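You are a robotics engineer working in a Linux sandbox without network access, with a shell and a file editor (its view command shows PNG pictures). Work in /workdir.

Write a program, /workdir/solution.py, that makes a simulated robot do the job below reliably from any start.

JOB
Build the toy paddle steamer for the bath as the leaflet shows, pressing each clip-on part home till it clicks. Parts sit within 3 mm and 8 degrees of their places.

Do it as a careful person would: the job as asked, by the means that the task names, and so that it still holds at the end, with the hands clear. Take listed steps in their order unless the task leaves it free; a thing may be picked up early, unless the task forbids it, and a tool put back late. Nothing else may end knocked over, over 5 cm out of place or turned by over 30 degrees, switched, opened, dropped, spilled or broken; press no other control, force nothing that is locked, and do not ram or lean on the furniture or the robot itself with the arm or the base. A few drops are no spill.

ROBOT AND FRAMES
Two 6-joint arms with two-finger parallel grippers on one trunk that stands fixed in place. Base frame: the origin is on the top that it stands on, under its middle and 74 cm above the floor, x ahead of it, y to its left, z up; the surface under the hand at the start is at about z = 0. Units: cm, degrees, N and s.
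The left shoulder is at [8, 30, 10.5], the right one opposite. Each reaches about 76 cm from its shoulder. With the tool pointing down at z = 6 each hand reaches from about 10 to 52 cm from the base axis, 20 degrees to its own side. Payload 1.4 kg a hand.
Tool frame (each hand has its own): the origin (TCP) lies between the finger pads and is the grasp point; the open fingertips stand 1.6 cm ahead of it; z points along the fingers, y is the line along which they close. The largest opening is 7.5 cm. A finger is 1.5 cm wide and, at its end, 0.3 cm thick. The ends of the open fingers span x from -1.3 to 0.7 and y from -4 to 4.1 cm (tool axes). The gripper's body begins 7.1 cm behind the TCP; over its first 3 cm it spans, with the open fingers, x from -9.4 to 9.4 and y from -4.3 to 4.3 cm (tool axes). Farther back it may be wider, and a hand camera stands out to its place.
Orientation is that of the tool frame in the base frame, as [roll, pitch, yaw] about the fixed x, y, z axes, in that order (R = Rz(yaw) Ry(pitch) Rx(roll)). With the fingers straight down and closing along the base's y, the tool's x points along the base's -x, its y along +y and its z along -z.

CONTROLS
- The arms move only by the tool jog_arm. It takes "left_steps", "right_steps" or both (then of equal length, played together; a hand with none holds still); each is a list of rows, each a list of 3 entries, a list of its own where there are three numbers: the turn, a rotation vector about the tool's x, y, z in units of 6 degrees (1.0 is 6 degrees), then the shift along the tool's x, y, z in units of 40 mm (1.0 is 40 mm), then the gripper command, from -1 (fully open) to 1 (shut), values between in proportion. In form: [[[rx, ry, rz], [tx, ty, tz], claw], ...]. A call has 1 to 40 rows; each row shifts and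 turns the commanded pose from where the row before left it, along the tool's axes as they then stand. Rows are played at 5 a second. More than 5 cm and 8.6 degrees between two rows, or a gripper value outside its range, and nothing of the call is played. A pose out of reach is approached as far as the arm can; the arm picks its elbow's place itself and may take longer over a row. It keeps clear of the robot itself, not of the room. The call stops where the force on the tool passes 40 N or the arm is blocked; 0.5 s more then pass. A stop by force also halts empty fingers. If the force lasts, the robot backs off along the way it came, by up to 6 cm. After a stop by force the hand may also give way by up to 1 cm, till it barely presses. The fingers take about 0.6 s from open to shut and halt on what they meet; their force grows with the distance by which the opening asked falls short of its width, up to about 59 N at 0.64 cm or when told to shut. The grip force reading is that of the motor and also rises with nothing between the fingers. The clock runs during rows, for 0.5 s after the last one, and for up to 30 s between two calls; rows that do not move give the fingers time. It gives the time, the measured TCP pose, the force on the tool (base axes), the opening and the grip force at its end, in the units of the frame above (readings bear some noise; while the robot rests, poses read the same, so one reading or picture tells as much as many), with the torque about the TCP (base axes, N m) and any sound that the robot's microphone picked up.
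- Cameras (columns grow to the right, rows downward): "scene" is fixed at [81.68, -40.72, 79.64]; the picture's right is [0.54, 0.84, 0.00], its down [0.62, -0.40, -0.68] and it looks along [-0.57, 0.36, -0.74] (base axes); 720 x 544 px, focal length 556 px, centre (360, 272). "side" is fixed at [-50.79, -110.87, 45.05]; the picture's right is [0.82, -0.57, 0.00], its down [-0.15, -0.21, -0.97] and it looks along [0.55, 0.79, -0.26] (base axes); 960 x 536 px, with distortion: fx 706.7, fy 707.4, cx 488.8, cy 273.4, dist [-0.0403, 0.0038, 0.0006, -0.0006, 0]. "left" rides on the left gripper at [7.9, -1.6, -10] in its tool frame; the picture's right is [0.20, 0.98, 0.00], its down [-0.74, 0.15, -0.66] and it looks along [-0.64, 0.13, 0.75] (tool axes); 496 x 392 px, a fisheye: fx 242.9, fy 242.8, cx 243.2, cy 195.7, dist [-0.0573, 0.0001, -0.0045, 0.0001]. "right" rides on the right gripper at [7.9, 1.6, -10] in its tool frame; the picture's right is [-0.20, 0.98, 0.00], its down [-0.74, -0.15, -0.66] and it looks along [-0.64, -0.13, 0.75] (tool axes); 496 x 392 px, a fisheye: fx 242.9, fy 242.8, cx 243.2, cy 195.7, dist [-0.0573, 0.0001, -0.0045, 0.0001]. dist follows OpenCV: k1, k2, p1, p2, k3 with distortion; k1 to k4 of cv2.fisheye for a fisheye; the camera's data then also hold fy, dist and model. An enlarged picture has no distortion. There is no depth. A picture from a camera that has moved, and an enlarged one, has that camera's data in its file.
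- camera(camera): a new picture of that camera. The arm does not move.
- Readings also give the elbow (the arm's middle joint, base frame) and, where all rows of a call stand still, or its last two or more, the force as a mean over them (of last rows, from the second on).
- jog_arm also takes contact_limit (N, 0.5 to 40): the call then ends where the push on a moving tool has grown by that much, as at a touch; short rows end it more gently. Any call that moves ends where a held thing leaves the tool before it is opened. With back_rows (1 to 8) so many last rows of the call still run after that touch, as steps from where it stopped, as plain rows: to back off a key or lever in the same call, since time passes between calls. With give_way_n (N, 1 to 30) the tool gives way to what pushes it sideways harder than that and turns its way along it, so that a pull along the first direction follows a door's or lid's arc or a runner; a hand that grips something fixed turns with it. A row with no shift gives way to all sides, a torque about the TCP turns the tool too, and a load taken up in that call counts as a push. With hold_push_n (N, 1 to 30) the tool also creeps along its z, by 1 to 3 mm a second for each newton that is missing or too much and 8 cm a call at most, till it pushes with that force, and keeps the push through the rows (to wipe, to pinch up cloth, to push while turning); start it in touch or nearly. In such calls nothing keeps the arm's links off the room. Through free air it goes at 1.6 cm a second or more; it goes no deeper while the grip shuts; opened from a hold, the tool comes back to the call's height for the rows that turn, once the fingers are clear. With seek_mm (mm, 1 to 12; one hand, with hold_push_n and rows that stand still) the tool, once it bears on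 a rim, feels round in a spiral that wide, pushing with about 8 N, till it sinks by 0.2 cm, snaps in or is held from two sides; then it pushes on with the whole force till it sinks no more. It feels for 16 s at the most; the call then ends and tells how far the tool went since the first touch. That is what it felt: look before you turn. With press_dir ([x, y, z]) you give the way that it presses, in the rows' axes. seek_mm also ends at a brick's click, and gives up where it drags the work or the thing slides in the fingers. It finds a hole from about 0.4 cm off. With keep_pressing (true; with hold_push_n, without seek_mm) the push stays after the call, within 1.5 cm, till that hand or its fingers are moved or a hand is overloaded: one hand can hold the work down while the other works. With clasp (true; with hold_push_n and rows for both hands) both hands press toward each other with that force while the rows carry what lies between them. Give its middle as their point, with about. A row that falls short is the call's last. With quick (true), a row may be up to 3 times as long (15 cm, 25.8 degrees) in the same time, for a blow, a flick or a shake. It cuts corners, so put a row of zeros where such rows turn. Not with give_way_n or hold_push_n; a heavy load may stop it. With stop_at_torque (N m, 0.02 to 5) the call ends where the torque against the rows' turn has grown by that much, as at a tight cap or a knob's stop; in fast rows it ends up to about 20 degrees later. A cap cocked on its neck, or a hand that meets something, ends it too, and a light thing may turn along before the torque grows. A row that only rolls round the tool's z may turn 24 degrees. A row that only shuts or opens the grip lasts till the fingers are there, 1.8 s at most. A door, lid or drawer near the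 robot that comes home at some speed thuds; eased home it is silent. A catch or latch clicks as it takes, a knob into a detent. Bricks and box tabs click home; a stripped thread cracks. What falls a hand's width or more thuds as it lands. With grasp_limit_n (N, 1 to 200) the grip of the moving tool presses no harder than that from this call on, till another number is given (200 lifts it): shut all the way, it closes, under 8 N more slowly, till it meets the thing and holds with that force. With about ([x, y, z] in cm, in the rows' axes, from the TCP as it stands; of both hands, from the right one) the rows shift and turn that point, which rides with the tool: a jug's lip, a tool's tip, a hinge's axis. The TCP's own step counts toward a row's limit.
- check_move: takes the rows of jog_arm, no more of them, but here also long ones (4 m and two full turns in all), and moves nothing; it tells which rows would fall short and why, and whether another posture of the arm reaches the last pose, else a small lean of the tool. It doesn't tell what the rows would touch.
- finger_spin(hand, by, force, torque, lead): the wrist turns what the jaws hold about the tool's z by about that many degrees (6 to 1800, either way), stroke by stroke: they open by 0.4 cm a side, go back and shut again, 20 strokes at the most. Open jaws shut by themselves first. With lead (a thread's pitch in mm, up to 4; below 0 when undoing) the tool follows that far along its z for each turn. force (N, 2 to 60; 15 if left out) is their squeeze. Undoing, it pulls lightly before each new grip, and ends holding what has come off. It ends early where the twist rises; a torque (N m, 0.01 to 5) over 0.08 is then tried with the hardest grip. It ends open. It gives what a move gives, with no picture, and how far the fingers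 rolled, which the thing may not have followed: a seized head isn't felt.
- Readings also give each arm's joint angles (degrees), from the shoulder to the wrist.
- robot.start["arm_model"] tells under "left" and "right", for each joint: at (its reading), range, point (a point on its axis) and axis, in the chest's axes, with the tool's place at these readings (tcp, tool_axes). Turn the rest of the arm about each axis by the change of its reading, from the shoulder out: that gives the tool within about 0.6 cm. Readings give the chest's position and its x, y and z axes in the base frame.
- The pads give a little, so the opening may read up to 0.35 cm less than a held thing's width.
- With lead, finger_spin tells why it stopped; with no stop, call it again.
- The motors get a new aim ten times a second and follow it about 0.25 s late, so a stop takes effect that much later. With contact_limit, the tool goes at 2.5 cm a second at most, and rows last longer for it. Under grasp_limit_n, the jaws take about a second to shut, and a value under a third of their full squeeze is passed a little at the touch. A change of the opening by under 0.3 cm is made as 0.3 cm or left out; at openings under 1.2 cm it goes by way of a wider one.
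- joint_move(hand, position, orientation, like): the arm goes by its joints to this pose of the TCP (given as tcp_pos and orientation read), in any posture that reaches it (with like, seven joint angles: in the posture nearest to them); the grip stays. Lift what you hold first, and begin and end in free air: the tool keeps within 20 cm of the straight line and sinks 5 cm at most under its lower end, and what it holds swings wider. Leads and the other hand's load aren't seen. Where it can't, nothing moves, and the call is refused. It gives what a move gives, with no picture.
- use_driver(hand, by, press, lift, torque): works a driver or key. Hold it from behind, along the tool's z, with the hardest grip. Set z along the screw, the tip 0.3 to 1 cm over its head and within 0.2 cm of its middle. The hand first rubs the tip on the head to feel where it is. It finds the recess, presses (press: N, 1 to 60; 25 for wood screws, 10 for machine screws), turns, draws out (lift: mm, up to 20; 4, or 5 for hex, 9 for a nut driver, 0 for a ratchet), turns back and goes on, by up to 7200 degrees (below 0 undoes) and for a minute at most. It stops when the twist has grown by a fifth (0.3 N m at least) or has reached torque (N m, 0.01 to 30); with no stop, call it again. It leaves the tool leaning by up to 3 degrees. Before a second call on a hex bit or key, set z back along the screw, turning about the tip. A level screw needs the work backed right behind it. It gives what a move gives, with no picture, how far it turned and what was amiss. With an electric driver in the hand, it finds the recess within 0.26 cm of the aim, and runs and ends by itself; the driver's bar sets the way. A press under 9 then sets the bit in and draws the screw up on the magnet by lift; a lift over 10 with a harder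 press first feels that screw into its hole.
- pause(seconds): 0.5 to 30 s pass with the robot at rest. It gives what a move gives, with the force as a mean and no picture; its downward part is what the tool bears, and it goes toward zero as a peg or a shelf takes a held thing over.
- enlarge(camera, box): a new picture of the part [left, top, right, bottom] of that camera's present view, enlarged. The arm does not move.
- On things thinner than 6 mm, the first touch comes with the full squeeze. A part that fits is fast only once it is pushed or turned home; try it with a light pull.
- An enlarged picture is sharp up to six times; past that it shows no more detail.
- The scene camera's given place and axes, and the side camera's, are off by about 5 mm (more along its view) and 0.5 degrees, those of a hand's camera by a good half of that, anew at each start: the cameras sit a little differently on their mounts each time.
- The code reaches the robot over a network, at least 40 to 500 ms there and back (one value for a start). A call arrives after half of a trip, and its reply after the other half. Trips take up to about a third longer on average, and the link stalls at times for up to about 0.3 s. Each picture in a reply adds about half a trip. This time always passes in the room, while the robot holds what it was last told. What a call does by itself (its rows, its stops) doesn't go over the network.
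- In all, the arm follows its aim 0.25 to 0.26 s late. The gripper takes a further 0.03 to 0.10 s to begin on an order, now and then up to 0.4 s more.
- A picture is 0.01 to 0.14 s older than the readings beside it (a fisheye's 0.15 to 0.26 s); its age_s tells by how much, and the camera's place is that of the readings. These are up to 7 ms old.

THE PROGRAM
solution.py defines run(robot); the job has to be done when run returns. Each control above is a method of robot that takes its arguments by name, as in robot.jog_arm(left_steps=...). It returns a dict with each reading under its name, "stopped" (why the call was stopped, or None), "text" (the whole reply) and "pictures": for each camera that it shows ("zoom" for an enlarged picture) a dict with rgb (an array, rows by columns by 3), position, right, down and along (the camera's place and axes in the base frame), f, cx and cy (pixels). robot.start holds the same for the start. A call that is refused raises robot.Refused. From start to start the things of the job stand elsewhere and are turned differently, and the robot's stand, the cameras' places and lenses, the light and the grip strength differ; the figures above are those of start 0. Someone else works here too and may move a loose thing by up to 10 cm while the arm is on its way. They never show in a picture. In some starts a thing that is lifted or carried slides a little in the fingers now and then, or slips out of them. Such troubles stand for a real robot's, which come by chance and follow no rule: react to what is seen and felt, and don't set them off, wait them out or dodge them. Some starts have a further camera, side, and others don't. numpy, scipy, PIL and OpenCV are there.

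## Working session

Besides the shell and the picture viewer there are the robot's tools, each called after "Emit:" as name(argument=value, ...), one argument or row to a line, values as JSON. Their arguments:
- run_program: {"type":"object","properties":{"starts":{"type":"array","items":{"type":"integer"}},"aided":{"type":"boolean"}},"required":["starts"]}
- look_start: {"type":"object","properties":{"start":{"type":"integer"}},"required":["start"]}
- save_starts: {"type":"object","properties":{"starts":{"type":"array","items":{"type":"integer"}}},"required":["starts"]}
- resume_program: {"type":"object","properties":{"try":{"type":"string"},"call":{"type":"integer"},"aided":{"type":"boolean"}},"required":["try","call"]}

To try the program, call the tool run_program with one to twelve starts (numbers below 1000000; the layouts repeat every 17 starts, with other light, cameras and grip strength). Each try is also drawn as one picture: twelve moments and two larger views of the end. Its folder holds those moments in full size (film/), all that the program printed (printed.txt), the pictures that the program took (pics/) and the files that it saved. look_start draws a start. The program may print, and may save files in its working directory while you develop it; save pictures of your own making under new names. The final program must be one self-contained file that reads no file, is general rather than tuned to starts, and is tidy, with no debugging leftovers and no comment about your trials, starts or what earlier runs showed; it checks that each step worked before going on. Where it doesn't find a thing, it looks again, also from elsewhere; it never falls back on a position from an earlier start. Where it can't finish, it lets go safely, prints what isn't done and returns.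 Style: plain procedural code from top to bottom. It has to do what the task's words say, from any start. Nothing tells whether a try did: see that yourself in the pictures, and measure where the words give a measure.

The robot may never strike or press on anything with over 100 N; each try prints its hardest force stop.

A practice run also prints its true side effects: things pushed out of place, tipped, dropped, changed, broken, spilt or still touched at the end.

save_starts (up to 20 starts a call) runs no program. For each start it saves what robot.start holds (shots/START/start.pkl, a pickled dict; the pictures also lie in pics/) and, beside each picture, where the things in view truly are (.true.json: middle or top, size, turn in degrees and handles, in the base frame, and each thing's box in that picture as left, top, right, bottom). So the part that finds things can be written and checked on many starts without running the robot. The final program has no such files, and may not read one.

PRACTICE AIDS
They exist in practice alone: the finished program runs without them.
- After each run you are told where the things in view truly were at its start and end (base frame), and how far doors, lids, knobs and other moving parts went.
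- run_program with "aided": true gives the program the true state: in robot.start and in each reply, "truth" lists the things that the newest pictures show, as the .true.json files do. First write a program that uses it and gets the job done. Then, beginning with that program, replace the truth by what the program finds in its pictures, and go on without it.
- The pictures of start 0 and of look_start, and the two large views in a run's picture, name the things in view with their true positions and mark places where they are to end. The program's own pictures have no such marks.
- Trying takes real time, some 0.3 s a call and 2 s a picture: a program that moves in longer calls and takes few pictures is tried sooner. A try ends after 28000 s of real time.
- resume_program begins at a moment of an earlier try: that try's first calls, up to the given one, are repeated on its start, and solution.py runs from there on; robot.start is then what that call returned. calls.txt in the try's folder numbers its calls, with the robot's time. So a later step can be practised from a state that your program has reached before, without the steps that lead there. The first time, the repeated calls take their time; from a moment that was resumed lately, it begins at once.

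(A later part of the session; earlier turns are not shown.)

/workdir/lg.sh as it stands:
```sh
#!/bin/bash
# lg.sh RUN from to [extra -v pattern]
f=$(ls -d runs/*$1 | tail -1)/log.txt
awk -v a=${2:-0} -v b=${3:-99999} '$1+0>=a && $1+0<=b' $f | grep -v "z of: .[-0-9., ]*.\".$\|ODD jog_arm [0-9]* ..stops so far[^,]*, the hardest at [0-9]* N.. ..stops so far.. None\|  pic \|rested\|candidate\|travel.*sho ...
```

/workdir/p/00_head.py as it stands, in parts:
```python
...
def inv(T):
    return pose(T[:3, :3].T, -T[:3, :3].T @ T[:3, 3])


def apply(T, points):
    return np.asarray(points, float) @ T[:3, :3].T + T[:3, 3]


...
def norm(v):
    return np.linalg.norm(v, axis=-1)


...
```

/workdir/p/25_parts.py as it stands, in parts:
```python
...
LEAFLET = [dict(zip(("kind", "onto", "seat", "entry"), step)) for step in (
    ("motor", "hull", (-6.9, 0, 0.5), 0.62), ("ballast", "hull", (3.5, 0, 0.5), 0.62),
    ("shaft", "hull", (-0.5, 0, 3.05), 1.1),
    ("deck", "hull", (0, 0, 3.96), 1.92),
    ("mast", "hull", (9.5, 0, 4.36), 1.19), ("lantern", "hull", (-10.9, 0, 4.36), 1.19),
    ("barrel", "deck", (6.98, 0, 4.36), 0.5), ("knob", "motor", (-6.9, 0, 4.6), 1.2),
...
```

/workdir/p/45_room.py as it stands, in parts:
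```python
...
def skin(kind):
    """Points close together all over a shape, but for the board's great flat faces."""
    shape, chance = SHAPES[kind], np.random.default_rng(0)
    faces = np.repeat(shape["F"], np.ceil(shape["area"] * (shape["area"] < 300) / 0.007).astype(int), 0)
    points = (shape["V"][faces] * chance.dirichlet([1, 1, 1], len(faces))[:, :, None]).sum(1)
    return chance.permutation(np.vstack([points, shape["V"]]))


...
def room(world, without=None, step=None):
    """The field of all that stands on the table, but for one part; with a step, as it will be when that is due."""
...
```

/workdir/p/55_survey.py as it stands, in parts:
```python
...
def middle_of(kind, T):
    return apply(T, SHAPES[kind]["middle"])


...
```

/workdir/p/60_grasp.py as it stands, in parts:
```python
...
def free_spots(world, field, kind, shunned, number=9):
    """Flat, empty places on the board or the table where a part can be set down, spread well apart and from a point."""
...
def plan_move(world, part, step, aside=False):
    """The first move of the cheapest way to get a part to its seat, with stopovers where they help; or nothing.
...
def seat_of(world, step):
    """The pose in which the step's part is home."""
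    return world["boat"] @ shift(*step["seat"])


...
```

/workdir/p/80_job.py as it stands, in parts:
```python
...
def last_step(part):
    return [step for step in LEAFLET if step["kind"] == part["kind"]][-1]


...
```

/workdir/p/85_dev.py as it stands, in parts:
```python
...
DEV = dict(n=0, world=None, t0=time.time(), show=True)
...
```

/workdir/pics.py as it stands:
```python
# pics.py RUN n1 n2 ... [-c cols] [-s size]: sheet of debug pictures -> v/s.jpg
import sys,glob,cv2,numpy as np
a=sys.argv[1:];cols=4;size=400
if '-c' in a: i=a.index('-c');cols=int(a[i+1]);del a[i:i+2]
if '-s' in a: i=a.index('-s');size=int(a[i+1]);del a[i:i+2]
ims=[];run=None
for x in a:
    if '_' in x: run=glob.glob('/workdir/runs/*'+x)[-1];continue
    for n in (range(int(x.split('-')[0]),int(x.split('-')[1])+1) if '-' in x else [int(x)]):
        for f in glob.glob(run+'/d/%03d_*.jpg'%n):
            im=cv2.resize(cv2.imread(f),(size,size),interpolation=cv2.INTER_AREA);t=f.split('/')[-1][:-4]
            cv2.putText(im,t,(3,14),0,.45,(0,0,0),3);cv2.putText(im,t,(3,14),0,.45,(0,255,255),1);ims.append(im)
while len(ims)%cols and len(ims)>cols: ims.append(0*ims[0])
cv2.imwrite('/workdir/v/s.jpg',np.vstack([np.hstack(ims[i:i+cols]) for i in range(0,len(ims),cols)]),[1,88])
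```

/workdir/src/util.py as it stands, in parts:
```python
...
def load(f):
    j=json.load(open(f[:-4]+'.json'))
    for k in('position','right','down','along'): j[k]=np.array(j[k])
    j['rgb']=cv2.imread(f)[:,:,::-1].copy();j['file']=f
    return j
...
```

```bash
cd /workdir && ls runs/034_start215/pics | sed -n 1,5p; ls runs/034_start215/pics | wc -l; ls runs/034_start215/pics | grep -v json | awk -F_ '$1+0>=405 && $1+0<=440'; grep -n "#40[5-9] \|#41[0-5] " runs/034_start215/log.txt | grep -v " pic " | cut -c1-200; cat runs/034_start215/printed.txt | tail -20
```

```text
000_left.json
000_left.png
000_right.json
000_right.png
000_scene.json
842
408_zoom.png
409_zoom.png
412_zoom.png
419_zoom.png
422_zoom.png
423_zoom.png
425_zoom.png
427_zoom.png
430_zoom.png
432_zoom.png
434_zoom.png
818: 487.3 #405 c82    boat support 0.77 [-0.14 -0.19 -0.02] [-0.04 -0.    0.  ]
820: 487.3 #405 c82    settled hull 0.80 n 295 [-0.02  0.03 -0.08] [-0.01  0.02  0.  ]
821: 487.3 #405 c82    pressed False True
822: 491.0 #408 c82 locate left reach 0.40 support 0.74 n 486 [-0.59 -0.38 -0.1 ] [ 0.15 -0.23 -0.02] chi 14.4
824: 491.0 #409 c83 refit shaft support 0.78 n 375 [-1.98  2.11 -0.08] [0.14 0.01 0.25]
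826: 491.0 #409 c83 IS ON? shaft 0.77 free 0.78 colour 0.77 [-1.91  2.11 -0.07] [0.11 0.   0.3 ] True False
827: 491.0 #409 c83 RESULT shaft True fast False 0 0
828: 491.0 #409 c83 saved w03.pkl call 409
829: 491.0 #409 c83 STEP 3 deck rss ['375480', '183376']
830: 491.0 #409 c83 plan deck take 1.35 (best 1.31) put 2.13 total 3.48 (seat best 2.13) h 1 g 137 3.93 end 0 1 [43.06 -8.85  4.86] 1.00
831: 491.0 #409 c83 travel left [ 85. -10.   5.  82.   0.   0.] 1 short 0.40 
832: 499.2 #411 c83    allowed? every row is in reach
833: 499.2 #411 c83    hover 0.00 [1.6 1.6 1.6 1.6 1.6 1.6 1.6 1.6 1.6 1.6]
834: 499.2 #411 c83 travel right [51.2   4.39 19.15 60.34 -5.25 56.34] 1 short 0.40 
835: 507.2 #415 c83 locate right reach 0.42 support 0.82 n 397 [-0.08  0.18 -0.25] [-0.07 -0.1   0.08] chi 3.3
CRASH RuntimeError: dev limit
```

View /workdir/runs/034_start215/film/07_499s.png

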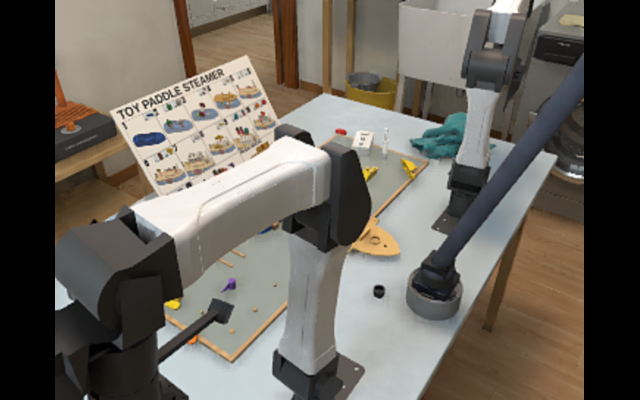

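```bash
cd /workdir && python pics.py 034_start215 174 175 176 187 -c 2 -s 744
```

```text
(no output)
```

View /workdir/v/s.jpg

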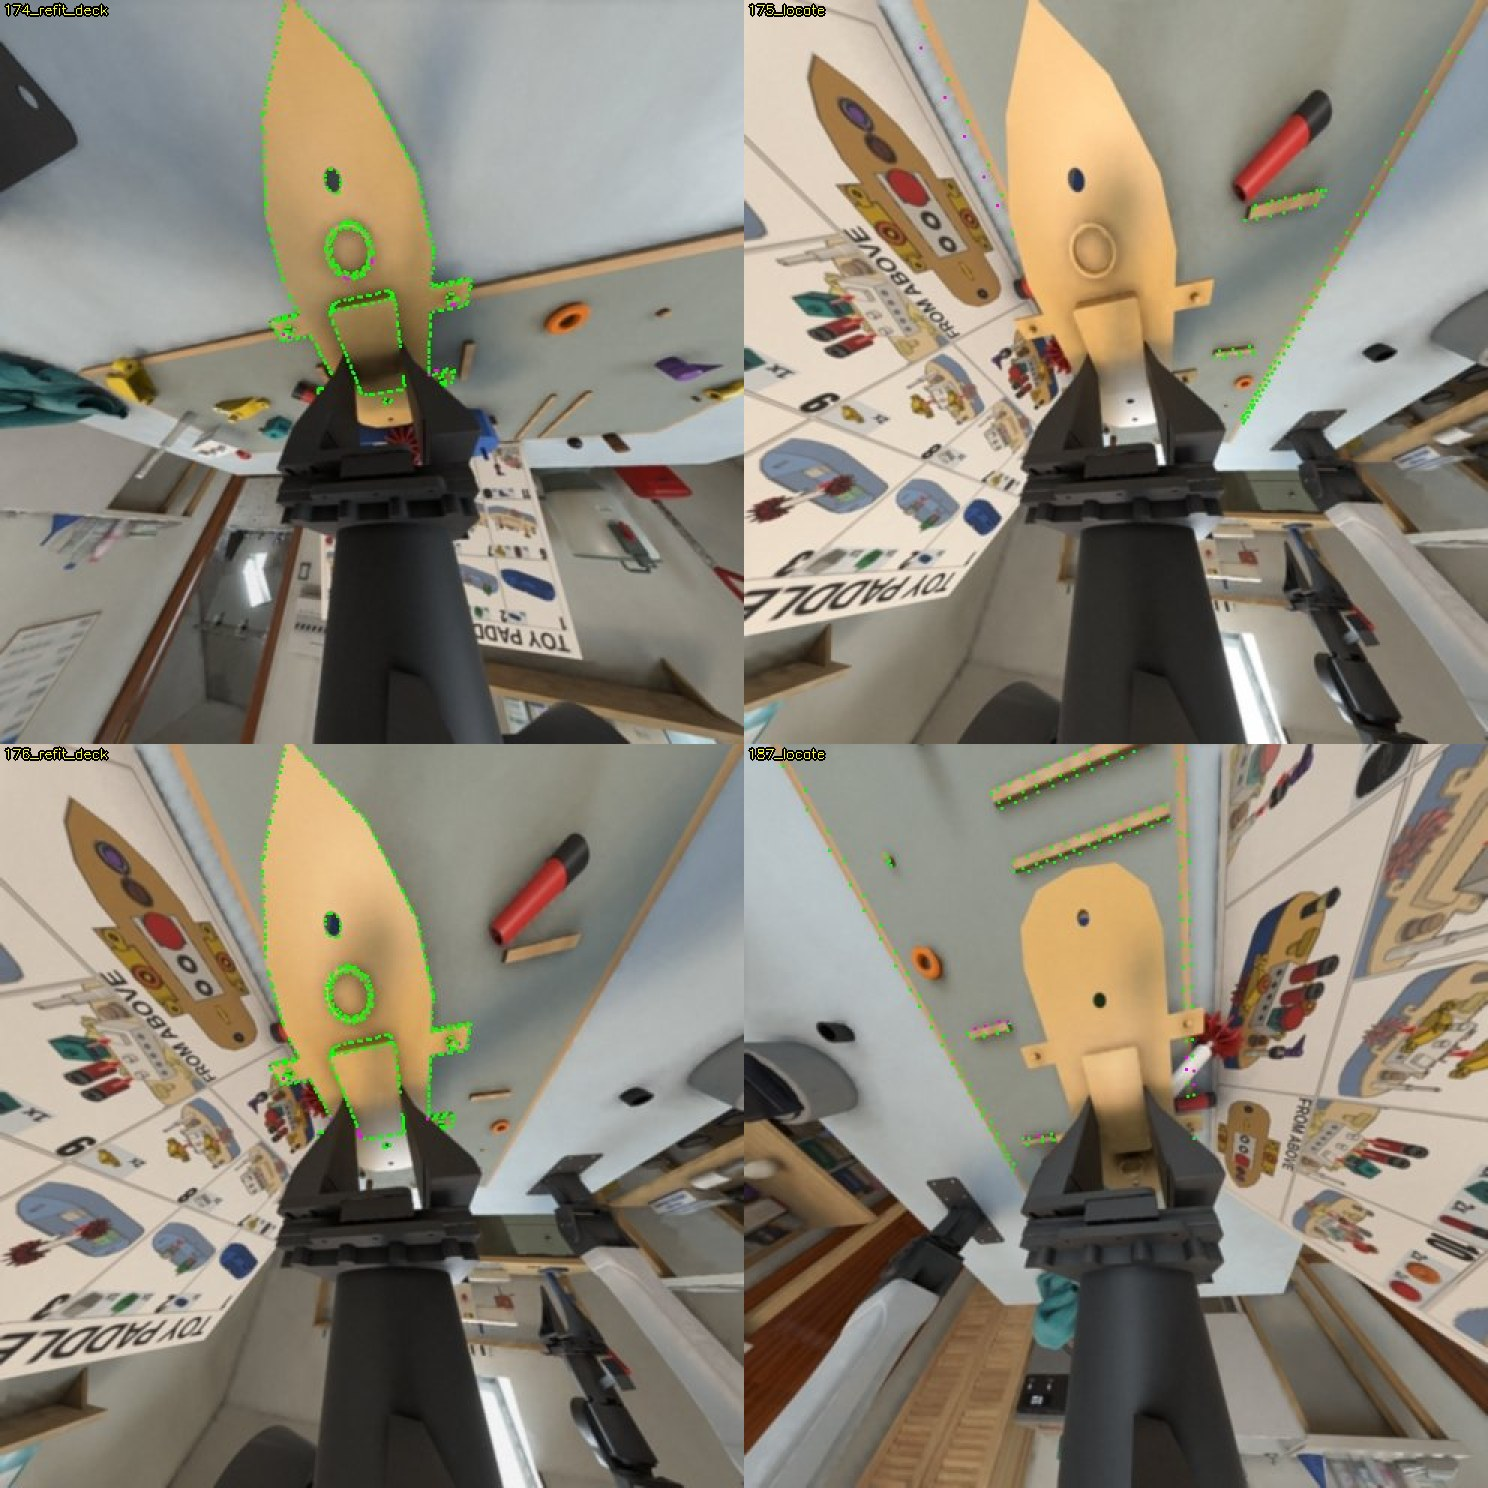

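```bash
cd /workdir && cat kd.py dev.py | head -90; cat > /tmp/a.py <<'E'
import sys; sys.path.insert(0,'/workdir')
from dev import *
import pickle
w=pickle.load(open('runs/034_start215/w03.pkl','rb'))
B=inv(w['boat'])
for p in w['parts']:
    if p['kind'] in('deck','shaft'):
        P=apply(B@p['T'],skin(p['kind'])); print(p['kind'],P.min(0),P.max(0))
        globals()[p['kind']]=P
d=norm(deck[:4000,None,:2]-shaft[None,:3000,:2]); print(d.min(), (d.min(1)<0.1).sum())
k=d.min(1)<0.1; print(deck[:4000][k].min(0),deck[:4000][k].max(0))
E
python /tmp/a.py
```

```text
from dev import *
def loadk(f):
    d=pickle.load(open(f,'rb'));rgb=cv2.imdecode(d['png'],1);d['rgb']=rgb;d['file']=f
    v=d['view'];v['image']=cv2.GaussianBlur(rgb.astype(np.float32),(0,0),.7)@OPPONENT.T
    d['others']=[(FINGERS[n] if n in (1,-1) else PALM if n=='palm' else SHAPES[n],T) for n,T in d['others']]
    return d
def dumps(pat,run='025'): return sorted(glob.glob(f'/workdir/runs/{run}_start*/k/*_{pat}.pkl'))
def first_after_pick(f):
    n=int(os.path.basename(f)[:3]);p=glob.glob(os.path.dirname(f)+'/%03d_*'%(n-1));return bool(p) and '_at_' in p[0] and p[0].split('_')[-1]==f.split('_')[-1]
# dev loader: from dev import *
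import sys,glob,pickle,json,time,re,os
sys.path.insert(0,'/workdir/src')
for _f in sorted(glob.glob('/workdir/p/[0-9]*.py')): exec(compile(open(_f).read(),_f,'exec'))
from util import load,mosaic,crop,sheet,ortho,proj,back
def note(*a):
    if DEV.get('verbose'): print(*a)
DEV['show']=False
def draw(view,bodies,others=(),rgb=None,k=1,count=1500):
    im=np.clip(view['image']@np.linalg.inv(OPPONENT).T,0,255).astype(np.uint8) if rgb is None else rgb.copy()
    im=cv2.resize(im,None,fx=k,fy=k,interpolation=cv2.INTER_CUBIC)
    p=edge_points(view,bodies,others,count)
    if len(p['uv']):
        w,s=edge_peaks(view,p,3);g=(s*np.exp(-.5*(w/.8)**2)).sum(1)>.1
        for uv,ok in zip((p['uv']+.5)*k,g): cv2.rectangle(im,(int(uv[0]),int(uv[1])),(int(uv[0])+(k>1),int(uv[1])+(k>1)),(0,255,0) if ok else (255,0,255),-1)
    return im
def label(im,t):
    im=np.ascontiguousarray(im);cv2.putText(im,t,(3,14),0,.45,(0,0,0),3);cv2.putText(im,t,(3,14),0,.45,(255,255,0),1);return im
def logs(ss=(0,1,4,7,10,12)): return {s:pickle.load(open(f'/workdir/runs/007_start{s}/log.pkl','rb')) for s in ss}
shaft [-3.09 -6.19  0.46] [2.09 6.19 5.64]
deck [ -6.42 -31.78  -0.23] [ 7.12 -5.91  2.15]
0.008959524406526814 23
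[-1.46 -6.27  0.65] [ 1.91 -5.93  1.11]
```

```bash
cd /workdir && cat p/75_drag.py; cat p/00_head.py | sed -n 1,40p; cat t19.py; cat cmp.py | head -20
```

```text
# ---------------------------------------------------------------- sliding a part out of a corner

def plan_drag(world, part):
    """A way to slide a part by its top to where it can be taken: arm, tool's pose, point of contact and shift."""
    kind, field = part["kind"], room(world, part)
    points, middle = apply(part["T"], skin(kind)[:400]), middle_of(kind, part["T"])
    apart = norm((points - middle)[:, :2])
    point = np.r_[middle[:2], points[apart < apart.min() + 0.4, 2].max()]
    ground, ways, plans = cv2.erode(field["layers"][..., 0], np.ones((3, 3), np.uint8)), [], []
    for heading in range(0, 360, 30):
        for length in (2.5, 5, 8, 12):
            way = length * world["boat"][:3, :3] @ rz(heading)[:, 0]
            moved = points + np.linspace(0, 1, 25)[:, None, None] * way
            rub = (ground[cells(CORNER, CELLS, moved)] > moved[..., 2] + 0.15).mean(1)
            if rub.max() > rub[0] + 0.02:
                break
            ways.append((take_price(world, dict(part, T=shift(*way) @ part["T"]), field) + 0.1 * length, way))
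    for arm in world["arms"].values():
        tools = np.array([pose(R, point - R @ (TIP - np.clip(2.4 * R[2], -0.6, 0.6) * (1, 0, 0)))
                          for R in pointing(arm, point)])
        for price, way in sorted(ways, key=lambda pair: pair[0])[:12]:
            prices = np.max([hand_prices(arm, field, shift(*share * way) @ tools, np.zeros(len(tools)), 2.5)
                             for share in (0, 0.33, 0.67, 1)], 0)
            plans.append((price + prices.min(), arm, tools[prices.argmin()], point, way))
    return [plan[1:] for plan in sorted(plans, key=lambda plan: plan[0])[:6] if plan[0] < np.inf]


def drag(world, part):
    """Slides a part that can't be taken to a better place, with a fingertip on its top. Tells whether it tried."""
    kind, planned = part["kind"], part["T"]
    for arm, goal, point, way in plan_drag(world, part):
        note("PUSH", kind, arm["hand"], way, "tool z", goal[:3, 2], posture(arm, goal))  #DEV
        make_way(world, arm)
        if not allowed(arm, goal) or not hover(world, arm, goal, 3, 2):
            continue
        look_round(world, arm, point, part)
        for reach in (0.8, 0.3, 0.3):
            look_at(world, arm, part, reach)
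            if part["T"] is None or not alike(kind, part["T"], planned, 1.5, 20):
                return True
            off = middle_of(kind, part["T"]) - middle_of(kind, planned)
            come_down(arm, shift(*off + UP) @ goal)
        jog(arm, [], 0, rest=3)
        if feel_down(arm, shift(*off) @ goal, -1.0, 0.25):
            start, push = tool(arm), 1.5 * unit(way) - 3 * UP
            for done in np.linspace(0, 1, int(norm(way)) + 2)[:, None] * way:
                if not bear(arm, shift(*done) @ start, point + done, push, 0.4) or norm(arm["force"][:2]) > 20:
                    break
                note("      drag", (tool(arm) - start)[:3, 3] - done, arm["force"])  #DEV
            part.update(T=shift(*(tool(arm) - start)[:2, 3], 0) @ part["T"], failed=0)
        rise_by(arm, 4)
        jog(arm, [], 2, rest=2)
        look_at(world, arm, part, 1.5)
        return True
    return False
"""Builds the toy paddle steamer with two arms, guided by models of its parts that are fitted to camera pictures.

Lengths are in cm and angles in degrees. A pose is a 4x4 matrix. The boat's frame has x toward the bow and z up.
"""
import os
import time
from functools import cache

for _name in ("OPENBLAS_NUM_THREADS", "OMP_NUM_THREADS"):
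    os.environ.setdefault(_name, "1")

import cv2
import numpy as np
from scipy.spatial import ConvexHull
from scipy.spatial.transform import Rotation

cv2.setNumThreads(1)


# ---------------------------------------------------------------- poses

def rx(a):
    c, s = np.cos(np.radians(a)), np.sin(np.radians(a))
    return np.array([[1, 0, 0], [0, c, -s], [0, s, c]])


def ry(a):
    c, s = np.cos(np.radians(a)), np.sin(np.radians(a))
    return np.array([[c, 0, s], [0, 1, 0], [-s, 0, c]])


def rz(a):
    c, s = np.cos(np.radians(a)), np.sin(np.radians(a))
    return np.array([[c, -s, 0], [s, c, 0], [0, 0, 1]])


def pose(R=None, p=(0, 0, 0)):
    T = np.eye(4)
    if R is not None:
        T[:3, :3] = R
# offline run of the planner: t19.py [layouts] [-k kinds]
from cmp import *
import dev
a=sys.argv[1:];kinds=None
if '-k' in a: kinds=a[a.index('-k')+1].split(',');a=a[:a.index('-k')]
def fixed(s):
    w=W(s);tr=truth(s);P=[];B=[]
    for a_ in w['arms'].values(): a_['world']=w
    for p in w['parts']: p['failed']=0;p['moves']=0
    bad={(2,'ballast'):(36.2,13.4,2.1),(7,'roof'):(49.8,-42.3,1.3),(13,'roof'):(38.2,-55.7,1.7),(15,'roof'):(52,-36.3,1.7)}
    for p in w['parts'][1:]:
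        if (s,p['kind']) in bad: p['T']=shift(*(np.array(bad[s,p['kind']])-SHAPES[p['kind']]['middle']))
        c=middle_of(p['kind'],p['T']);ts=[t for t in tr if NAMES.get(t['name'])==p['kind']]
        t=min(ts,key=lambda t:norm(c-t['centre'])) if ts else None
        if t and norm(c-t['centre'])<5: P.append(p);B.append(t['centre'])
    hx=37.45 if s==0 else 42.45;hy=w['boat'][1,3];hy=np.round((hy+7.5)/5)*5-7.53
    M=w['boat']@inv(pose(rz(-90),(hx,hy,.9)))
    for p,b in zip(P,B): p['T']=shift(*(apply(M,b)-middle_of(p['kind'],p['T'])))@p['T']
    return w
def lean(T): return np.degrees(np.arccos(min(-T[2,2],1)))
txt=['']
def carry(w,m):
    p=m['part'];p['moves']+=1
    txt[0]+='%s%s%.0f(%d>%d)'%('' if p['kind']==txt[1] else '['+p['kind']+']',m['arm']['hand'][0],m['price'],lean(m['start']@m['grasp']),lean(m['end']@m['grasp']))
    p['T']=m['end'];p['seated']=m['last']
dev.carry=carry

dev.inspect=lambda *a: txt.__setitem__(0,txt[0]+'?')
dev.right_side_up=lambda *a: None
if __name__=='__main__':
 for s in [int(x) for x in a] or range(17):
    w=fixed(s);out=[];t0=time.process_time();w['ground']=fixed_heights(w)
    for p in w['parts']: p.update(fast=True,searches=0,last=None)
    for step in LEAFLET:
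        txt[:]=['',step['kind']];part=None
        if not kinds and step['kind'] in ('motor','cabin','guard'): save_from_the_boat(w,step)
        if not kinds or step['kind'] in kinds:
            part=do_step(w,step)
            if not part: txt[0]+='NONE'
        part=part or [p for p in w['parts'] if p['kind']==step['kind'] and not p['seated']][0]
        if 'NONE' in txt[0]: txt[0]+=str(np.round(middle_of(part['kind'],part['T']),0))
        part['T'],part['seated']=seat_of(w,step),True
        if txt[0].count('(')>1 or 'NONE' in txt[0] or '?' in txt[0] or kinds and txt[0]: out.append(step['kind'][:4]+':'+txt[0])
# cmp.py run_dir ... : compare world.pkl with truth
from dev import *
NAMES={'ballast weight':'ballast','clockwork motor':'motor','paddle shaft':'shaft','boat deck':'deck','life ring':'ring','cargo barrel':'barrel','lookout basket':'basket','winding knob':'knob','boat cabin':'cabin','paddle guard':'guard','boat funnel':'funnel','wheelhouse':'wheelhouse','wheelhouse roof':'roof'}
def truth(s):
    t={}
    for f in glob.glob(f'/workdir/shots/{s%17}/pics/*.true.json'):
        for th in json.load(open(f))['things']: t[(th['name'],tuple(th['centre']))]=th
    return list(t.values())
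if __name__=='__main__':
  for d in sys.argv[1:]:
    w=pickle.load(open(d+'/world.pkl','rb'));s=int(d.split('start')[1].strip('/'))
    print(d,'boat',w['boat'][:3,3],np.degrees(np.arctan2(w['boat'][1,0],w['boat'][0,0])))
    tr=truth(s)
    for p in w['parts'][1:]:
        if p['T'] is None: print('  ',p['kind'],'MISSING');continue
        c=apply(p['T'],SHAPES[p['kind']]['middle']);ts=[t for t in tr if NAMES.get(t['name'])==p['kind']]
        t=min(ts,key=lambda t:norm(c-t['centre'])) if ts else None
        print('   %-10s'%p['kind'],c,'tilt %3.0f'%np.degrees(np.arccos(p['T'][2,2])),*(('off',c-t['centre'],'tilt',t.get('tilt')) if t else ()))
def W(s):
    return pickle.load(open(sorted(glob.glob(f'/workdir/runs/0[12][901]_start{s}/world.pkl'))[-1],'rb'))
```

```bash
cd /workdir && cat > /tmp/a.py <<'E'
import sys; sys.path.insert(0,'/workdir')
from dev import *
import pickle
from scipy.spatial import cKDTree
fs={}
for f in sorted(glob.glob('runs/0[123]*_start*/world.pkl'))+sorted(glob.glob('runs/0[23]*_start*/w00.pkl')):
    n=int(f.split('/')[1][:3]); s=int(f.split('start')[1].split('/')[0])
    if n>=19: fs[s%17]=f
for s in sorted(fs):
    w=pickle.load(open(fs[s],'rb'))
    out=[]
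    for st in LEAFLET:
        if st['kind'] not in('shaft','deck','guard','ring','flag'): continue
        t=cKDTree(apply(seat_of(w,st),skin(st['kind']))[:,:2])
        for p in w['parts']:
            if p['seated'] or p['T'] is None: continue
            d=t.query(apply(p['T'],skin(p['kind'])[:6000])[:,:2])[0].min()
            if d<1.2: out.append('%s-%s %.2f'%(st['kind'],p['kind'],d))
    print(s,fs[s],out)
E
python /tmp/a.py
```

```text
0 runs/030_start0/w00.pkl []
1 runs/034_start103/w00.pkl ['shaft-deck 1.12', 'deck-deck 0.58', 'deck-funnel 1.17', 'guard-deck 0.54']
2 runs/032_start2/w00.pkl ['shaft-deck 1.05', 'deck-deck 0.59', 'guard-deck 0.53']
3 runs/030_start3/w00.pkl ['shaft-deck 1.15', 'deck-deck 0.61', 'guard-deck 0.57']
4 runs/034_start123/w00.pkl ['shaft-deck 1.15', 'deck-deck 0.59', 'guard-deck 0.56']
5 runs/032_start5/w00.pkl []
6 runs/034_start142/w00.pkl []
7 runs/034_start160/w00.pkl ['shaft-deck 1.14', 'deck-deck 0.59', 'guard-deck 0.55']
8 runs/030_start8/w00.pkl []
9 runs/034_start179/w00.pkl []
10 runs/034_start197/w00.pkl ['shaft-ballast 0.50', 'deck-ballast 0.25', 'guard-ballast 0.04', 'ring-ballast 0.31']
11 runs/034_start215/w00.pkl ['shaft-deck 0.00', 'deck-deck 0.00', 'deck-funnel 0.00', 'guard-funnel 0.23', 'guard-deck 0.00', 'ring-deck 0.01']
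12 runs/034_start301/w00.pkl ['shaft-deck 0.26', 'deck-deck 0.00', 'guard-deck 0.00']
13 runs/034_start234/w00.pkl ['guard-deck 1.06', 'ring-deck 0.91']
14 runs/034_start252/w00.pkl []
15 runs/034_start270/w00.pkl ['guard-deck 1.16', 'ring-deck 1.12']
16 runs/034_start288/w00.pkl ['shaft-deck 1.14', 'deck-deck 0.60', 'guard-deck 0.56']
```

```bash
cd /workdir && cat > /tmp/a.py <<'E'
import sys; sys.path.insert(0,'/workdir')
from dev import *
import pickle
DEV['verbose']=True
for r in ('215','301'):
    w=pickle.load(open(f'runs/034_start{r}/w02.pkl','rb'))
    p=[p for p in w['parts'] if p['kind']=='deck'][0]
    print(r, p['T'][:3,3], p['T'][:3,0], free_spots(w,room(w,p),'deck',middle_of('deck',p['T'])))
    m=plan_move(w,p,last_step(p),True); print(m and m['price'])
    print([(q['kind'],np.round(apply(inv(w['boat']),middle_of(q['kind'],q['T'])),1),q['moves']) for q in w['parts'] if q['kind']=='funnel'])
E
python /tmp/a.py; grep -n "plan funnel\|STEP" runs/034_start215/log.txt | head; W=220 ./lg.sh 034_start301 700 1220 "locate\|settled" | head -60
```

```text
215 [24.37 -8.38  1.25] [-1.    0.08 -0.03] []
None
[('funnel', array([  9.8, -11.9,   1. ]), 0), ('funnel', array([5. , 8.6, 1. ]), 0)]
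301 [24.48  6.29  1.27] [ 0.98 -0.17  0.09] []
None
[('funnel', array([21.9, -6.9,  1. ]), 0), ('funnel', array([16.3, -3.3,  1. ]), 0)]
435: 174.0 #175 c38 STEP 0 motor rss ['205852', '181584']
508: 226.4 #218 c41 STEP 1 ballast rss ['205852', '189160']
748: 433.6 #362 c79 STEP 2 shaft rss ['375480', '188124']
829: 491.0 #409 c83 STEP 3 deck rss ['375480', '183376']
 702.9 #465 refit mast support 0.83 n 400 [0.22 -0.62 -0. ] [-0.15 -0.03 0.09]
 702.9 #465 IS ON? mast 0.82 free 0.83 colour 0.64 [0.11 -0.19 0. ] [-0.04 0.02 -0.02] True True
 702.9 #465 RESULT mast True fast True 1 0
 702.9 #465 saved w05.pkl call 465
 702.9 #465 STEP 5 lantern rss ['202740', '188748']
 702.9 #465 FIND lantern None
 717.5 #470 identify [24.24 -40.9 1.5 ] [('lantern', '0.41')]
 717.5 #471 identify [16.28 -39.97 1.5 ] [('lantern', '0.43')]
 717.5 #472 identify [22.36 -38.97 1.5 ] [('lantern', '0.42')]
 726.1 #477 identify [37.53 5.32 1.5 ] []
 730.2 #479 travel left [-65. -25. 25. 84. 0. 0.] 21 short -0.06 
 736.4 #482 identify [1.4 -7.51 1.5 ] [('lantern', '0.26')]
 736.4 #483 identify [16. 19.18 1.5 ] [('lantern', '0.34')]
 736.4 #484 identify [6.09 -18.45 1.5 ] [('lantern', '0.32')]
 736.4 #484 lead lantern 0.43 [17.49 -38.58 1.63]
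 751.3 #489 identify [17.49 -38.58 1.63] []
 751.3 #489 lead lantern 0.42 [22.53 -39.08 1.33]
 755.7 #492 identify [22.53 -39.08 1.33] []
 755.7 #492 lead lantern 0.41 [23.54 -42.19 1.33]
 758.8 #495 identify [23.54 -42.19 1.33] []
 758.8 #495 lead lantern 0.34 [15.73 19.55 2.88]
 765.5 #498 identify [15.73 19.55 2.88] [('lantern', '0.41')]
 782.7 #502 identify [15.73 19.55 2.88] [('lantern', '0.30')]
 796.3 #506 identify [16.12 17.97 1.5 ] []
 796.3 #507 identify [7.76 18.92 1.5 ] []
 796.3 #508 identify [4.42 37.99 1.5 ] []
 801.6 #511 identify [21.34 -48.32 1.5 ] []
 801.6 #512 identify [23.41 -41.24 1.5 ] [('lantern', '0.27')]
 801.6 #513 identify [18.96 -44.96 1.5 ] []
 806.9 #516 identify [13.16 -44.77 1.5 ] []
 806.9 #517 identify [22.4 -47.39 1.5 ] []
 806.9 #518 identify [15.83 -46.75 1.5 ] []
 812.3 #521 identify [8.51 -36.25 1.5 ] []
 812.3 #522 identify [12.87 -46.16 1.5 ] [('lantern', '0.36')]
 812.3 #523 identify [9.52 -33.11 1.5 ] []
 817.9 #526 identify [12.6 -32.11 1.5 ] [('lantern', '0.31')]
 817.9 #527 identify [11.38 -29.22 1.5 ] []
 817.9 #528 identify [2.51 9.25 1.5 ] [('lantern', '0.27')]
 817.9 #528 lead lantern 0.36 [13.26 -43.47 2.05]
 824.3 #531 identify [13.26 -43.47 2.05] []
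 835.2 #535 identify [16.41 19.35 1.5 ] [('lantern', '0.41')]
 835.2 #536 identify [8.63 -19.42 1.5 ] []
 839.9 #539 identify [17.66 20.07 1.5 ] []
 850.4 #544 identify [16.37 18.75 1.5 ] [('lantern', '0.45')]
 854.5 #547 identify [12.19 49.3 1.5 ] []
 854.5 #548 identify [8.7 48.13 1.5 ] [('lantern', '0.46')]
 854.5 #549 identify [13.41 46.61 1.5 ] []
 861.0 #552 identify [1.44 -6.91 1.5 ] [('lantern', '0.25')]
 861.0 #553 identify [16. 19.18 1.5 ] [('lantern', '0.30')]
 870.0 #556 identify [4.45 38.39 1.5 ] []
 870.0 #557 identify [16.01 19.38 1.5 ] []
 870.0 #557 lead lantern 0.46 [8.37 48.15 1.36]
 876.4 #560 identify [8.37 48.15 1.36] []
 876.4 #560 lead lantern 0.45 [16.22 18.94 1.75]
 888.2 #564 identify [16.22 18.94 1.75] [('lantern', '0.29')]
 888.2 #564 lead lantern 0.41 [21.37 19.99 5.95]
 892.7 #567 identify [21.37 19.99 5.95] []
 899.0 #570 identify [16.53 18.14 1.5 ] [('lantern', '0.55')]
 899.0 #571 identify [38.8 -11.8 1.5] []
 899.0 #572 identify [37.63 -8.31 1.5 ] []
```

```bash
cd /workdir && cat p/55_survey.py
```

```text
# ---------------------------------------------------------------- finding the loose parts

# The colour by which each part is noticed, and the least area of it in cm2; large parts come first.
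MARKS = dict(deck=("tan", 40), shaft=("red", 6), cabin=("white", 12), guard=("yellow", 3), motor=("green", 3),
             funnel=("red", 2), roof=("red", 3), wheelhouse=("teal", 2.5), ring=("orange", 1.2), knob=("yellow", 1),
             flag=("purple", 0.8), barrel=("brown", 0.8), lantern=("black", 1), basket=("black", 1.5),
             mast=("white", 1.5), ballast=("steel", 2))
CHART_SCALE = 5
CHART = np.moveaxis(np.mgrid[-54:54:1 / CHART_SCALE, -41:19:1 / CHART_SCALE, 0.6:1][..., 0], 0, -1)
FAINT, GOOD, SURE = 0.33, 0.5, 0.6


def likely(kind, thorough=False):
    """A test of which turns a resting part may have."""
    def test(R):
        up = R[:, 2]
        if kind == "shaft":
            return np.abs(up[:, 1]) < 0.4
        if thorough or kind in ROUND:
            return np.ones(len(R), bool)
        lying = dict(guard=[1], knob=[1], flag=[1], wheelhouse=[0, 1], ballast=[0]).get(kind, [])
        return (up[:, 2] > 0.85) | (np.abs(up[:, lying]) > 0.85).any(1)
    return test


@cache
def sides(kind):
    """The planes of a part's convex hull, and their distances from its middle."""
    planes = ConvexHull(SHAPES[kind]["V"]).equations
    return planes[:, :3], -planes[:, 3] - planes[:, :3] @ SHAPES[kind]["middle"]


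def middle_of(kind, T):
    return apply(T, SHAPES[kind]["middle"])


def floors(world, point, reach):
    """Height maps of what a part may rest on: without the board's pegs and rails, and with them and the boat."""
    built = world["ground"].copy()
    for part in world["parts"]:
        if part["seated"] and norm((middle_of(part["kind"], part["T"]) - point)[:2]) < SHAPES[part["kind"]]["radius"] + reach:
            pile(CORNER, built, apply(part["T"], skin(part["kind"])))
    return (cv2.morphologyEx(world["ground"], cv2.MORPH_OPEN, np.ones((9, 9), np.uint8)),
            cv2.erode(built, np.ones((3, 3), np.uint8)))


def sinking(ground, points, sight):
    """How far the points have to go along the line of sight to rest on the ground."""
    depth = 0.0
    for _ in range(4):
        moved = points + depth * sight
        gap = (moved[:, 2] - ground[cells(CORNER, CELLS, moved)]).min()
        depth += np.clip(gap / -min(sight[2], -0.3), -1.5, 1.5)
    return depth if abs(gap) < 0.1 else np.inf


def rested(world, view, kind, free, others):
    """The fit of a part that rests on what is under it, flat or leaning, if the picture allows it; else nothing."""
    middle, (normals, distances) = middle_of(kind, free["T"]), sides(kind)
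    sight = unit(middle - view["T"][:3, 3])
    normals = normals @ free["T"][:3, :3].T
    flat = turn_between(normals[np.argmin(distances + 99 * (normals[:, 2] > -0.98))], -UP)
    grounds = floors(world, middle, SHAPES[kind]["radius"] + 2)
    for R, tilt in [(flat, 0.1)] * int(angle(flat) < 12) + [(np.eye(3), 3)]:
        T = nudge(free["T"], np.r_[rotvec(R), 0, 0, 0], middle)
        points = apply(T, np.vstack([SHAPES[kind]["V"], skin(kind)[:1500]]))
        depth = min((sinking(ground, points, sight) for ground in grounds), key=abs)
        if abs(depth) < 5:
            result = fit([view], [(SHAPES[kind], HERE)], shift(*depth * sight) @ T,
                         spread((tilt, tilt, 8), (0.3, 0.3, 0.004)), 0.2, others)
            note("   rested", kind, tilt, "%.2f free %.2f" % (result["support"], free["support"]), "depth %.2f%%" % (100 * (middle_of(kind, result["T"]) - middle) @ sight / norm(middle - view["T"][:3, 3])))  #DEV
            if result["support"] > free["support"] - 0.1:
                return result
    return None


def lifted(world, view, kind, T):
    """The pose T, brought nearer along the line of sight where it would sink the part into the table or the board."""
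    middle = middle_of(kind, T)
    sight = unit(middle - view["T"][:3, 3])
    ground = cv2.erode(np.minimum(floors(world, middle, 0)[0], BOARD_TOP), np.ones((5, 5), np.uint8))
    return shift(*sight * min(sinking(ground - 0.12, apply(T, SHAPES[kind]["V"]), sight), 0)) @ T


def outline(view, shape, T):
    """The convex outline of a body in the picture."""
    X = apply(inv(view["T"]) @ T, shape["V"])
    return cv2.convexHull(np.clip(pixels(view, X), -3000, 3000).astype(np.int32)) if X[:, 2].max() > 1 else None


def chart(world, arm, view):
    """The view laid flat on the table, and which of its pixels differ from the top and belong to nothing known."""
    free, places = np.ones(view["size"][::-1], np.uint8), apply(world["boat"], CHART)
    for shape, T in bodies(world) + jaws(arm):
        corners = outline(view, shape, T)
        if corners is not None:
            cv2.fillConvexPoly(free, corners, 0)
    board = edge_points(view, [(SHAPES["board"], world["boat"])], (), 3000)["uv"].astype(int)
    rim = np.zeros_like(free)
    rim[board[:, 1], board[:, 0]] = 1
    free = cv2.erode(free, np.ones((5, 5), np.uint8)) * (1 - cv2.dilate(rim, np.ones((3, 3), np.uint8)))
    uv = project(view, places)
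    inside = in_picture(view, uv) & (norm(places - view["T"][:3, 3]) < 2.3 * view["T"][2, 3])
    low = cv2.dilate(world["ground"], np.ones((7, 7), np.uint8))[cells(CORNER, CELLS, places)] < 1.9
    flat = sample(view["image"], uv)
    top = cv2.medianBlur(np.clip(flat * (0.5, 1, 1) + (0, 128, 128), 0, 255).astype(np.uint8), 61)
    top = (top.astype(np.float32) - np.float32([0, 128, 128])) * np.float32([2, 1, 1])
    apart = rise(norm(flat - top) / (top[..., 0] + 30), 0.16, 0.04)
    return flat, apart, (sample(free, uv) > 0) & inside & low


def overlap(world, kind, T):
    """The greatest share of a part at this pose that would lie within another one that is solid."""
    shares = [0]
    for part in world["parts"]:
        if part["T"] is not None and part["kind"] not in ("hull", "deck"):
            normals, distances = sides(part["kind"])
            points = apply(inv(part["T"]) @ T, skin(kind)[:200]) - SHAPES[part["kind"]]["middle"]
            shares.append((points @ normals.T < distances - 0.1).all(1).mean())
    return max(shares)


def identify(world, arm, kinds, point, reach, thorough=False):
    """Takes a closer look at a point. Gives the score, kind and pose of the part that fits best there."""
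    view = hand_view(arm, point, max(SHAPES[kind]["radius"] for kind in kinds) * 1.15 + reach + 0.5)
    others, found = jaws(arm) + bodies(world), [(0, kinds[0], None)]
    for kind in kinds:
        result = search(view, kind, point, reach + 0.35 * SHAPES[kind]["radius"], likely(kind, thorough), others, 1.5)
        if result["points"] > 50 and result["score"] > 0.3:
            resting = rested(world, view, kind, result, others)
            score = result["score"] * (resting["support"] / result["support"] if resting else 0.8)
            T = lifted(world, view, kind, (resting or result)["T"])
            score *= min(shown(view, kind, T, others) / 0.7, 1) * (1 - min(overlap(world, kind, T), 0.5))
            found.append((score, kind, T))
    score, kind, T = max(found, key=lambda f: f[0])  #DEV
    note("identify", point, [(k, "%.2f" % s) for s, k, _ in found[1:]])  #DEV
    if score > FAINT: show("%s_%.2f" % (kind, score), view, [(SHAPES[kind], T)], others)  #DEV
    return max(found, key=lambda f: f[0])


def loose_parts(world):
    return [part for part in world["parts"] if part["T"] is not None and not part["seated"]]


def missing(world, kind=None):
    return [part for part in world["parts"]
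            if part["T"] is None and "grip" not in part and kind in (None, part["kind"])]


def blurred(image, cm):
    small = cv2.resize(image.astype(np.float32), None, fx=0.5, fy=0.5, interpolation=cv2.INTER_AREA)
    return cv2.resize(cv2.GaussianBlur(small, (0, 0), cm * CHART_SCALE / 2), image.shape[::-1])


def scan(world, arm, thorough=False):
    """Looks for the missing parts in all that the hand's camera sees from where it is. Doubtful finds become leads."""
    view, places = hand_view(arm, apply(camera(arm), [0, -4, 30]), 60), apply(world["boat"], CHART)
    locate(world, arm, view, landmarks_of(world), at_height(view, view["size"] * (0.5, 0.3), 1))
    tried = {colour: np.zeros(CHART.shape[:2], bool) for colour, _ in MARKS.values()}
    flat, apart, free = chart(world, arm, view)
    for kind, (colour, least) in MARKS.items():
        radius = SHAPES[kind]["radius"]
        for _ in range(3):
            wanted = {part["kind"] for part in missing(world) if thorough or part["kind"] != "mast"}
            if kind not in wanted:
                break
            like = likeness(flat, colour)
            share = blurred(like * (free & ~tried[colour]) * (1 if kind == "deck" else apart), 0.55 * radius)
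            if colour in HUES and kind != "deck":
                share -= np.maximum(blurred(like * free, 1.5 * radius) - 0.15, 0)
            point = places[np.unravel_index(share.argmax(), share.shape)]
            if share.max() * 2 * np.pi * (0.55 * radius) ** 2 < 0.6 * least:
                break
            kinds = sorted(k for k in wanted if MARKS[k][0] == colour and SHAPES[k]["radius"] <= radius + 0.7)
            points = [point] + [at_height(view, project(view, point), BOARD_TOP + radius)] * (kind == "mast")
            note("candidate", kind, "share %.2f" % share.max())  #DEV
            score, found, T = max((identify(world, arm, kinds, p, 0.8 + 0.15 * radius, thorough) for p in points),
                                  key=lambda f: f[0])
            if score > SURE:
                missing(world, found)[0]["T"] = T
                flat, apart, free = chart(world, arm, view)
            else:
                tried[colour] |= norm(places - point) < min(radius, 2.0)
                if score > FAINT:
                    world["leads"].append((score, found, middle_of(found, T)))


# Postures of the left arm for looking over the table; the right arm's are their mirror images.
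LOOKOUTS = np.array([(-45, 8, -8, 80, 0, 0), (-5, 8, -8, 80, 0, 0), (25, -5, 5, 82, 0, 0), (-15, -25, 25, 84, 0, 0),
                     (-65, -25, 25, 84, 0, 0)])
MORE_LOOKOUTS = np.array([(-30, 15, -10, 70, 0, 70), (0, 15, -10, 70, 0, 70), (10, 15, -10, 70, 0, -70),
                          (-25, 15, -10, 70, 0, -70), (-55, 0, 5, 75, 0, -70), (-75, -10, 15, 84, 0, 0),
                          (40, -25, 25, 84, 0, 0)])
PARK = np.array([85, -10, 5, 82, 0, 0])


def make_way(world, arm):
    """Parks the other arm."""
    for other in world["arms"].values():
        if other is not arm and np.abs(other["aim"] - own_side(other, PARK)).max() > 5:
            travel(world, other, own_side(other, PARK))


def survey(world, arm, lookouts, thorough=False):
    """Looks for the missing parts from one lookout after another."""
    for q in lookouts:
        if missing(world):
            make_way(world, arm)
            travel(world, arm, own_side(arm, q), 0)
            scan(world, arm, thorough)


def view_from_above(world, point, size, choice=0, facing=None):
    """Takes a hand to where its camera has a clear view of a thing of this size at the point. Gives that arm.

    Each higher choice is a view from another side. With facing, the camera is to lie in that direction.
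    """
    field, options = room(world), []
    turns = [(lean, sway, roll) for lean in range(5, 56, 10) for sway in (-25, 0, 25) for roll in range(-100, 101, 50)]
    for arm in world["arms"].values():
        q = np.array([gaze(arm, point, far + size, *turn, 20) for turn in turns for far in (20, 25, 30)])
        q = q[(leeway(arm, q) > 3) & (tool(arm, q)[:, 2, 3] > 10)]
        for each in q[clearance_at(arm, field, q, 0) > 1.5] if len(q) else ():
            to_eye = (tool(arm, each) @ mount(arm))[:3, 3] - point
            line = point + np.linspace(size + 0.5, 14, 15)[:, None] * unit(to_eye)
            slant = 3 * abs(unit(to_eye)[2] - 0.8) if facing is None else 8 * norm(unit(to_eye) - facing)
            options.append([0.1 * norm(to_eye) + slant + 2 * max(1.5 - clearance(field, line, 0), 0), unit(to_eye), arm, each])
        lookout = LOOKOUTS[2 * (point[1] * SIDE[arm["hand"]] > 30)]
        options.append([20 + norm(point - arm["shoulder"][:3, 3]), UP, arm, own_side(arm, lookout)])
    for _ in range(choice):
        taken = min(options, key=lambda option: option[0])[1]
        for option in options:
            option[0] += 3 * np.exp(-(norm(option[1] - taken) / 0.5) ** 2)
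    _, _, arm, q = min(options, key=lambda option: option[0])
    make_way(world, arm)
    travel(world, arm, q, 0)
    locate(world, arm, hand_view(arm, point, 40), landmarks_of(world), point)
    return arm


def plausible(world, kind, point):
    """Tells whether a part may lie at the point: in reach, and on the table, the board or the boat."""
    under = room(world)["layers"][cells(CORNER, CELLS, point)]
    return (point[0] > 0 and min(norm(point - arm["shoulder"][:3, 3]) for arm in world["arms"].values()) < 62
            and world["ground"][cells(CORNER, CELLS, point)] < 5 and point[2] < under[8] + SHAPES[kind]["radius"] + 3)


def follow_leads(world):
    """Takes a close look at each doubtful find, the likeliest first."""
    leads, world["leads"], seen = sorted(world["leads"], key=lambda lead: -lead[0]), [], []
    for score, kind, point in leads:
        known = [middle_of(part["kind"], part["T"]) for part in world["parts"] if part["T"] is not None]
        near = [p for k, p in seen if k == kind]
        if (missing(world, kind) and len(near) < 4 and norm(np.array(known + near) - point).min() > 1.5
                and plausible(world, kind, point)):
            note("lead", kind, score, point)  #DEV
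            seen.append((kind, point))
            kinds = sorted({part["kind"] for part in missing(world) if MARKS[part["kind"]][0] == MARKS[kind][0]
                            and abs(SHAPES[part["kind"]]["radius"] - SHAPES[kind]["radius"]) < 1.5})
            for choice in range(2):
                arm = view_from_above(world, point, SHAPES[kind]["radius"], choice)
                score, found, T = identify(world, arm, kinds, point, 1.2, True)
                if score > GOOD + 0.05 * (choice == 0):
                    missing(world, found)[0]["T"] = T
                if not FAINT < score <= GOOD + 0.05:
                    break


def sightings(world, arm, kind, point):
    """Places round the point, on the boat as well, that show the colour or the shape of a lost part."""
    view, colour, radius = hand_view(arm, point, 16), MARKS[kind][0], SHAPES[kind]["radius"]
    like, found = likeness(view["image"], colour), []
    for shape, T in jaws(arm) + [body for body in bodies(world) if COLOURS.index(colour) in body[0]["C"]]:
        corners = outline(view, shape, T)
        if corners is not None:
            cv2.fillConvexPoly(like, corners, 0)
    like[world["ground"][cells(CORNER, CELLS, at_height(view, all_pixels(view), 1))] > 3] = 0
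    size = min(radius, 2.5) * view["f"] / norm(point - view["T"][:3, 3])
    heat = cv2.GaussianBlur(like, (0, 0), 0.45 * size) - cv2.GaussianBlur(like, (0, 0), 1.4 * size)
    if colour in ("white", "steel"):
        found = [project(view, middle_of(kind, T)) for T in guesses(view, kind, point, 11, likely(kind, True), 3)]
    while heat.max() > 0.04 and len(found) < 3 + 2 * (colour not in HUES):
        found.append(np.unravel_index(heat.argmax(), heat.shape)[::-1])
        cv2.circle(heat, [int(v) for v in found[-1]], int(1.5 * size), 0, -1)
    ground, places = floors(world, point, 20)[1], []
    for uv in found:
        line = at_height(view, uv, np.arange(14, -0.1, -0.25)[:, None])
        over = line[:, 2] - ground[cells(CORNER, CELLS, line)]
        places += [line[np.argmax(over < height)] for height in (1.1, radius)[:1 + (kind == "mast")]]
    return [place for place in places if plausible(world, kind, place)]


def set_up(robot, world):
    """Learns where the hands, the boat and the parts are. Tells whether the hands and the boat are known."""
    world.update(robot=robot, parts=[], boat=None, leads=[], snap=0, pop=0)
    world["arms"] = {hand: make_arm(world, robot, hand) for hand in SIDE}
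    left, right = world["arms"].values()
    jog(right, [np.array([0, 0, 5, 70, 0, 0]), own_side(right, PARK)])
    jog(left, [np.array([0, 0, 5, 70, 0, 0])])
    if not calibrate(world, left):
        return False
    world["parts"] += [dict(kind=step["kind"], T=None, seated=False, fast=False, failed=0, moves=0, searches=0, last=None)
                       for step in LEAFLET]
    survey(world, left, LOOKOUTS)
    make_way(world, right)
    if not calibrate(world, right):
        return False
    world["ground"] = fixed_heights(world)
    world["leads"].append((SURE, "mast", apply(world["boat"], MAST_PEG + SHAPES["mast"]["middle"])))
    survey(world, right, LOOKOUTS)
    follow_leads(world)
    for arm in (right, left):
        survey(world, arm, MORE_LOOKOUTS, True)
        follow_leads(world)
    return True
```

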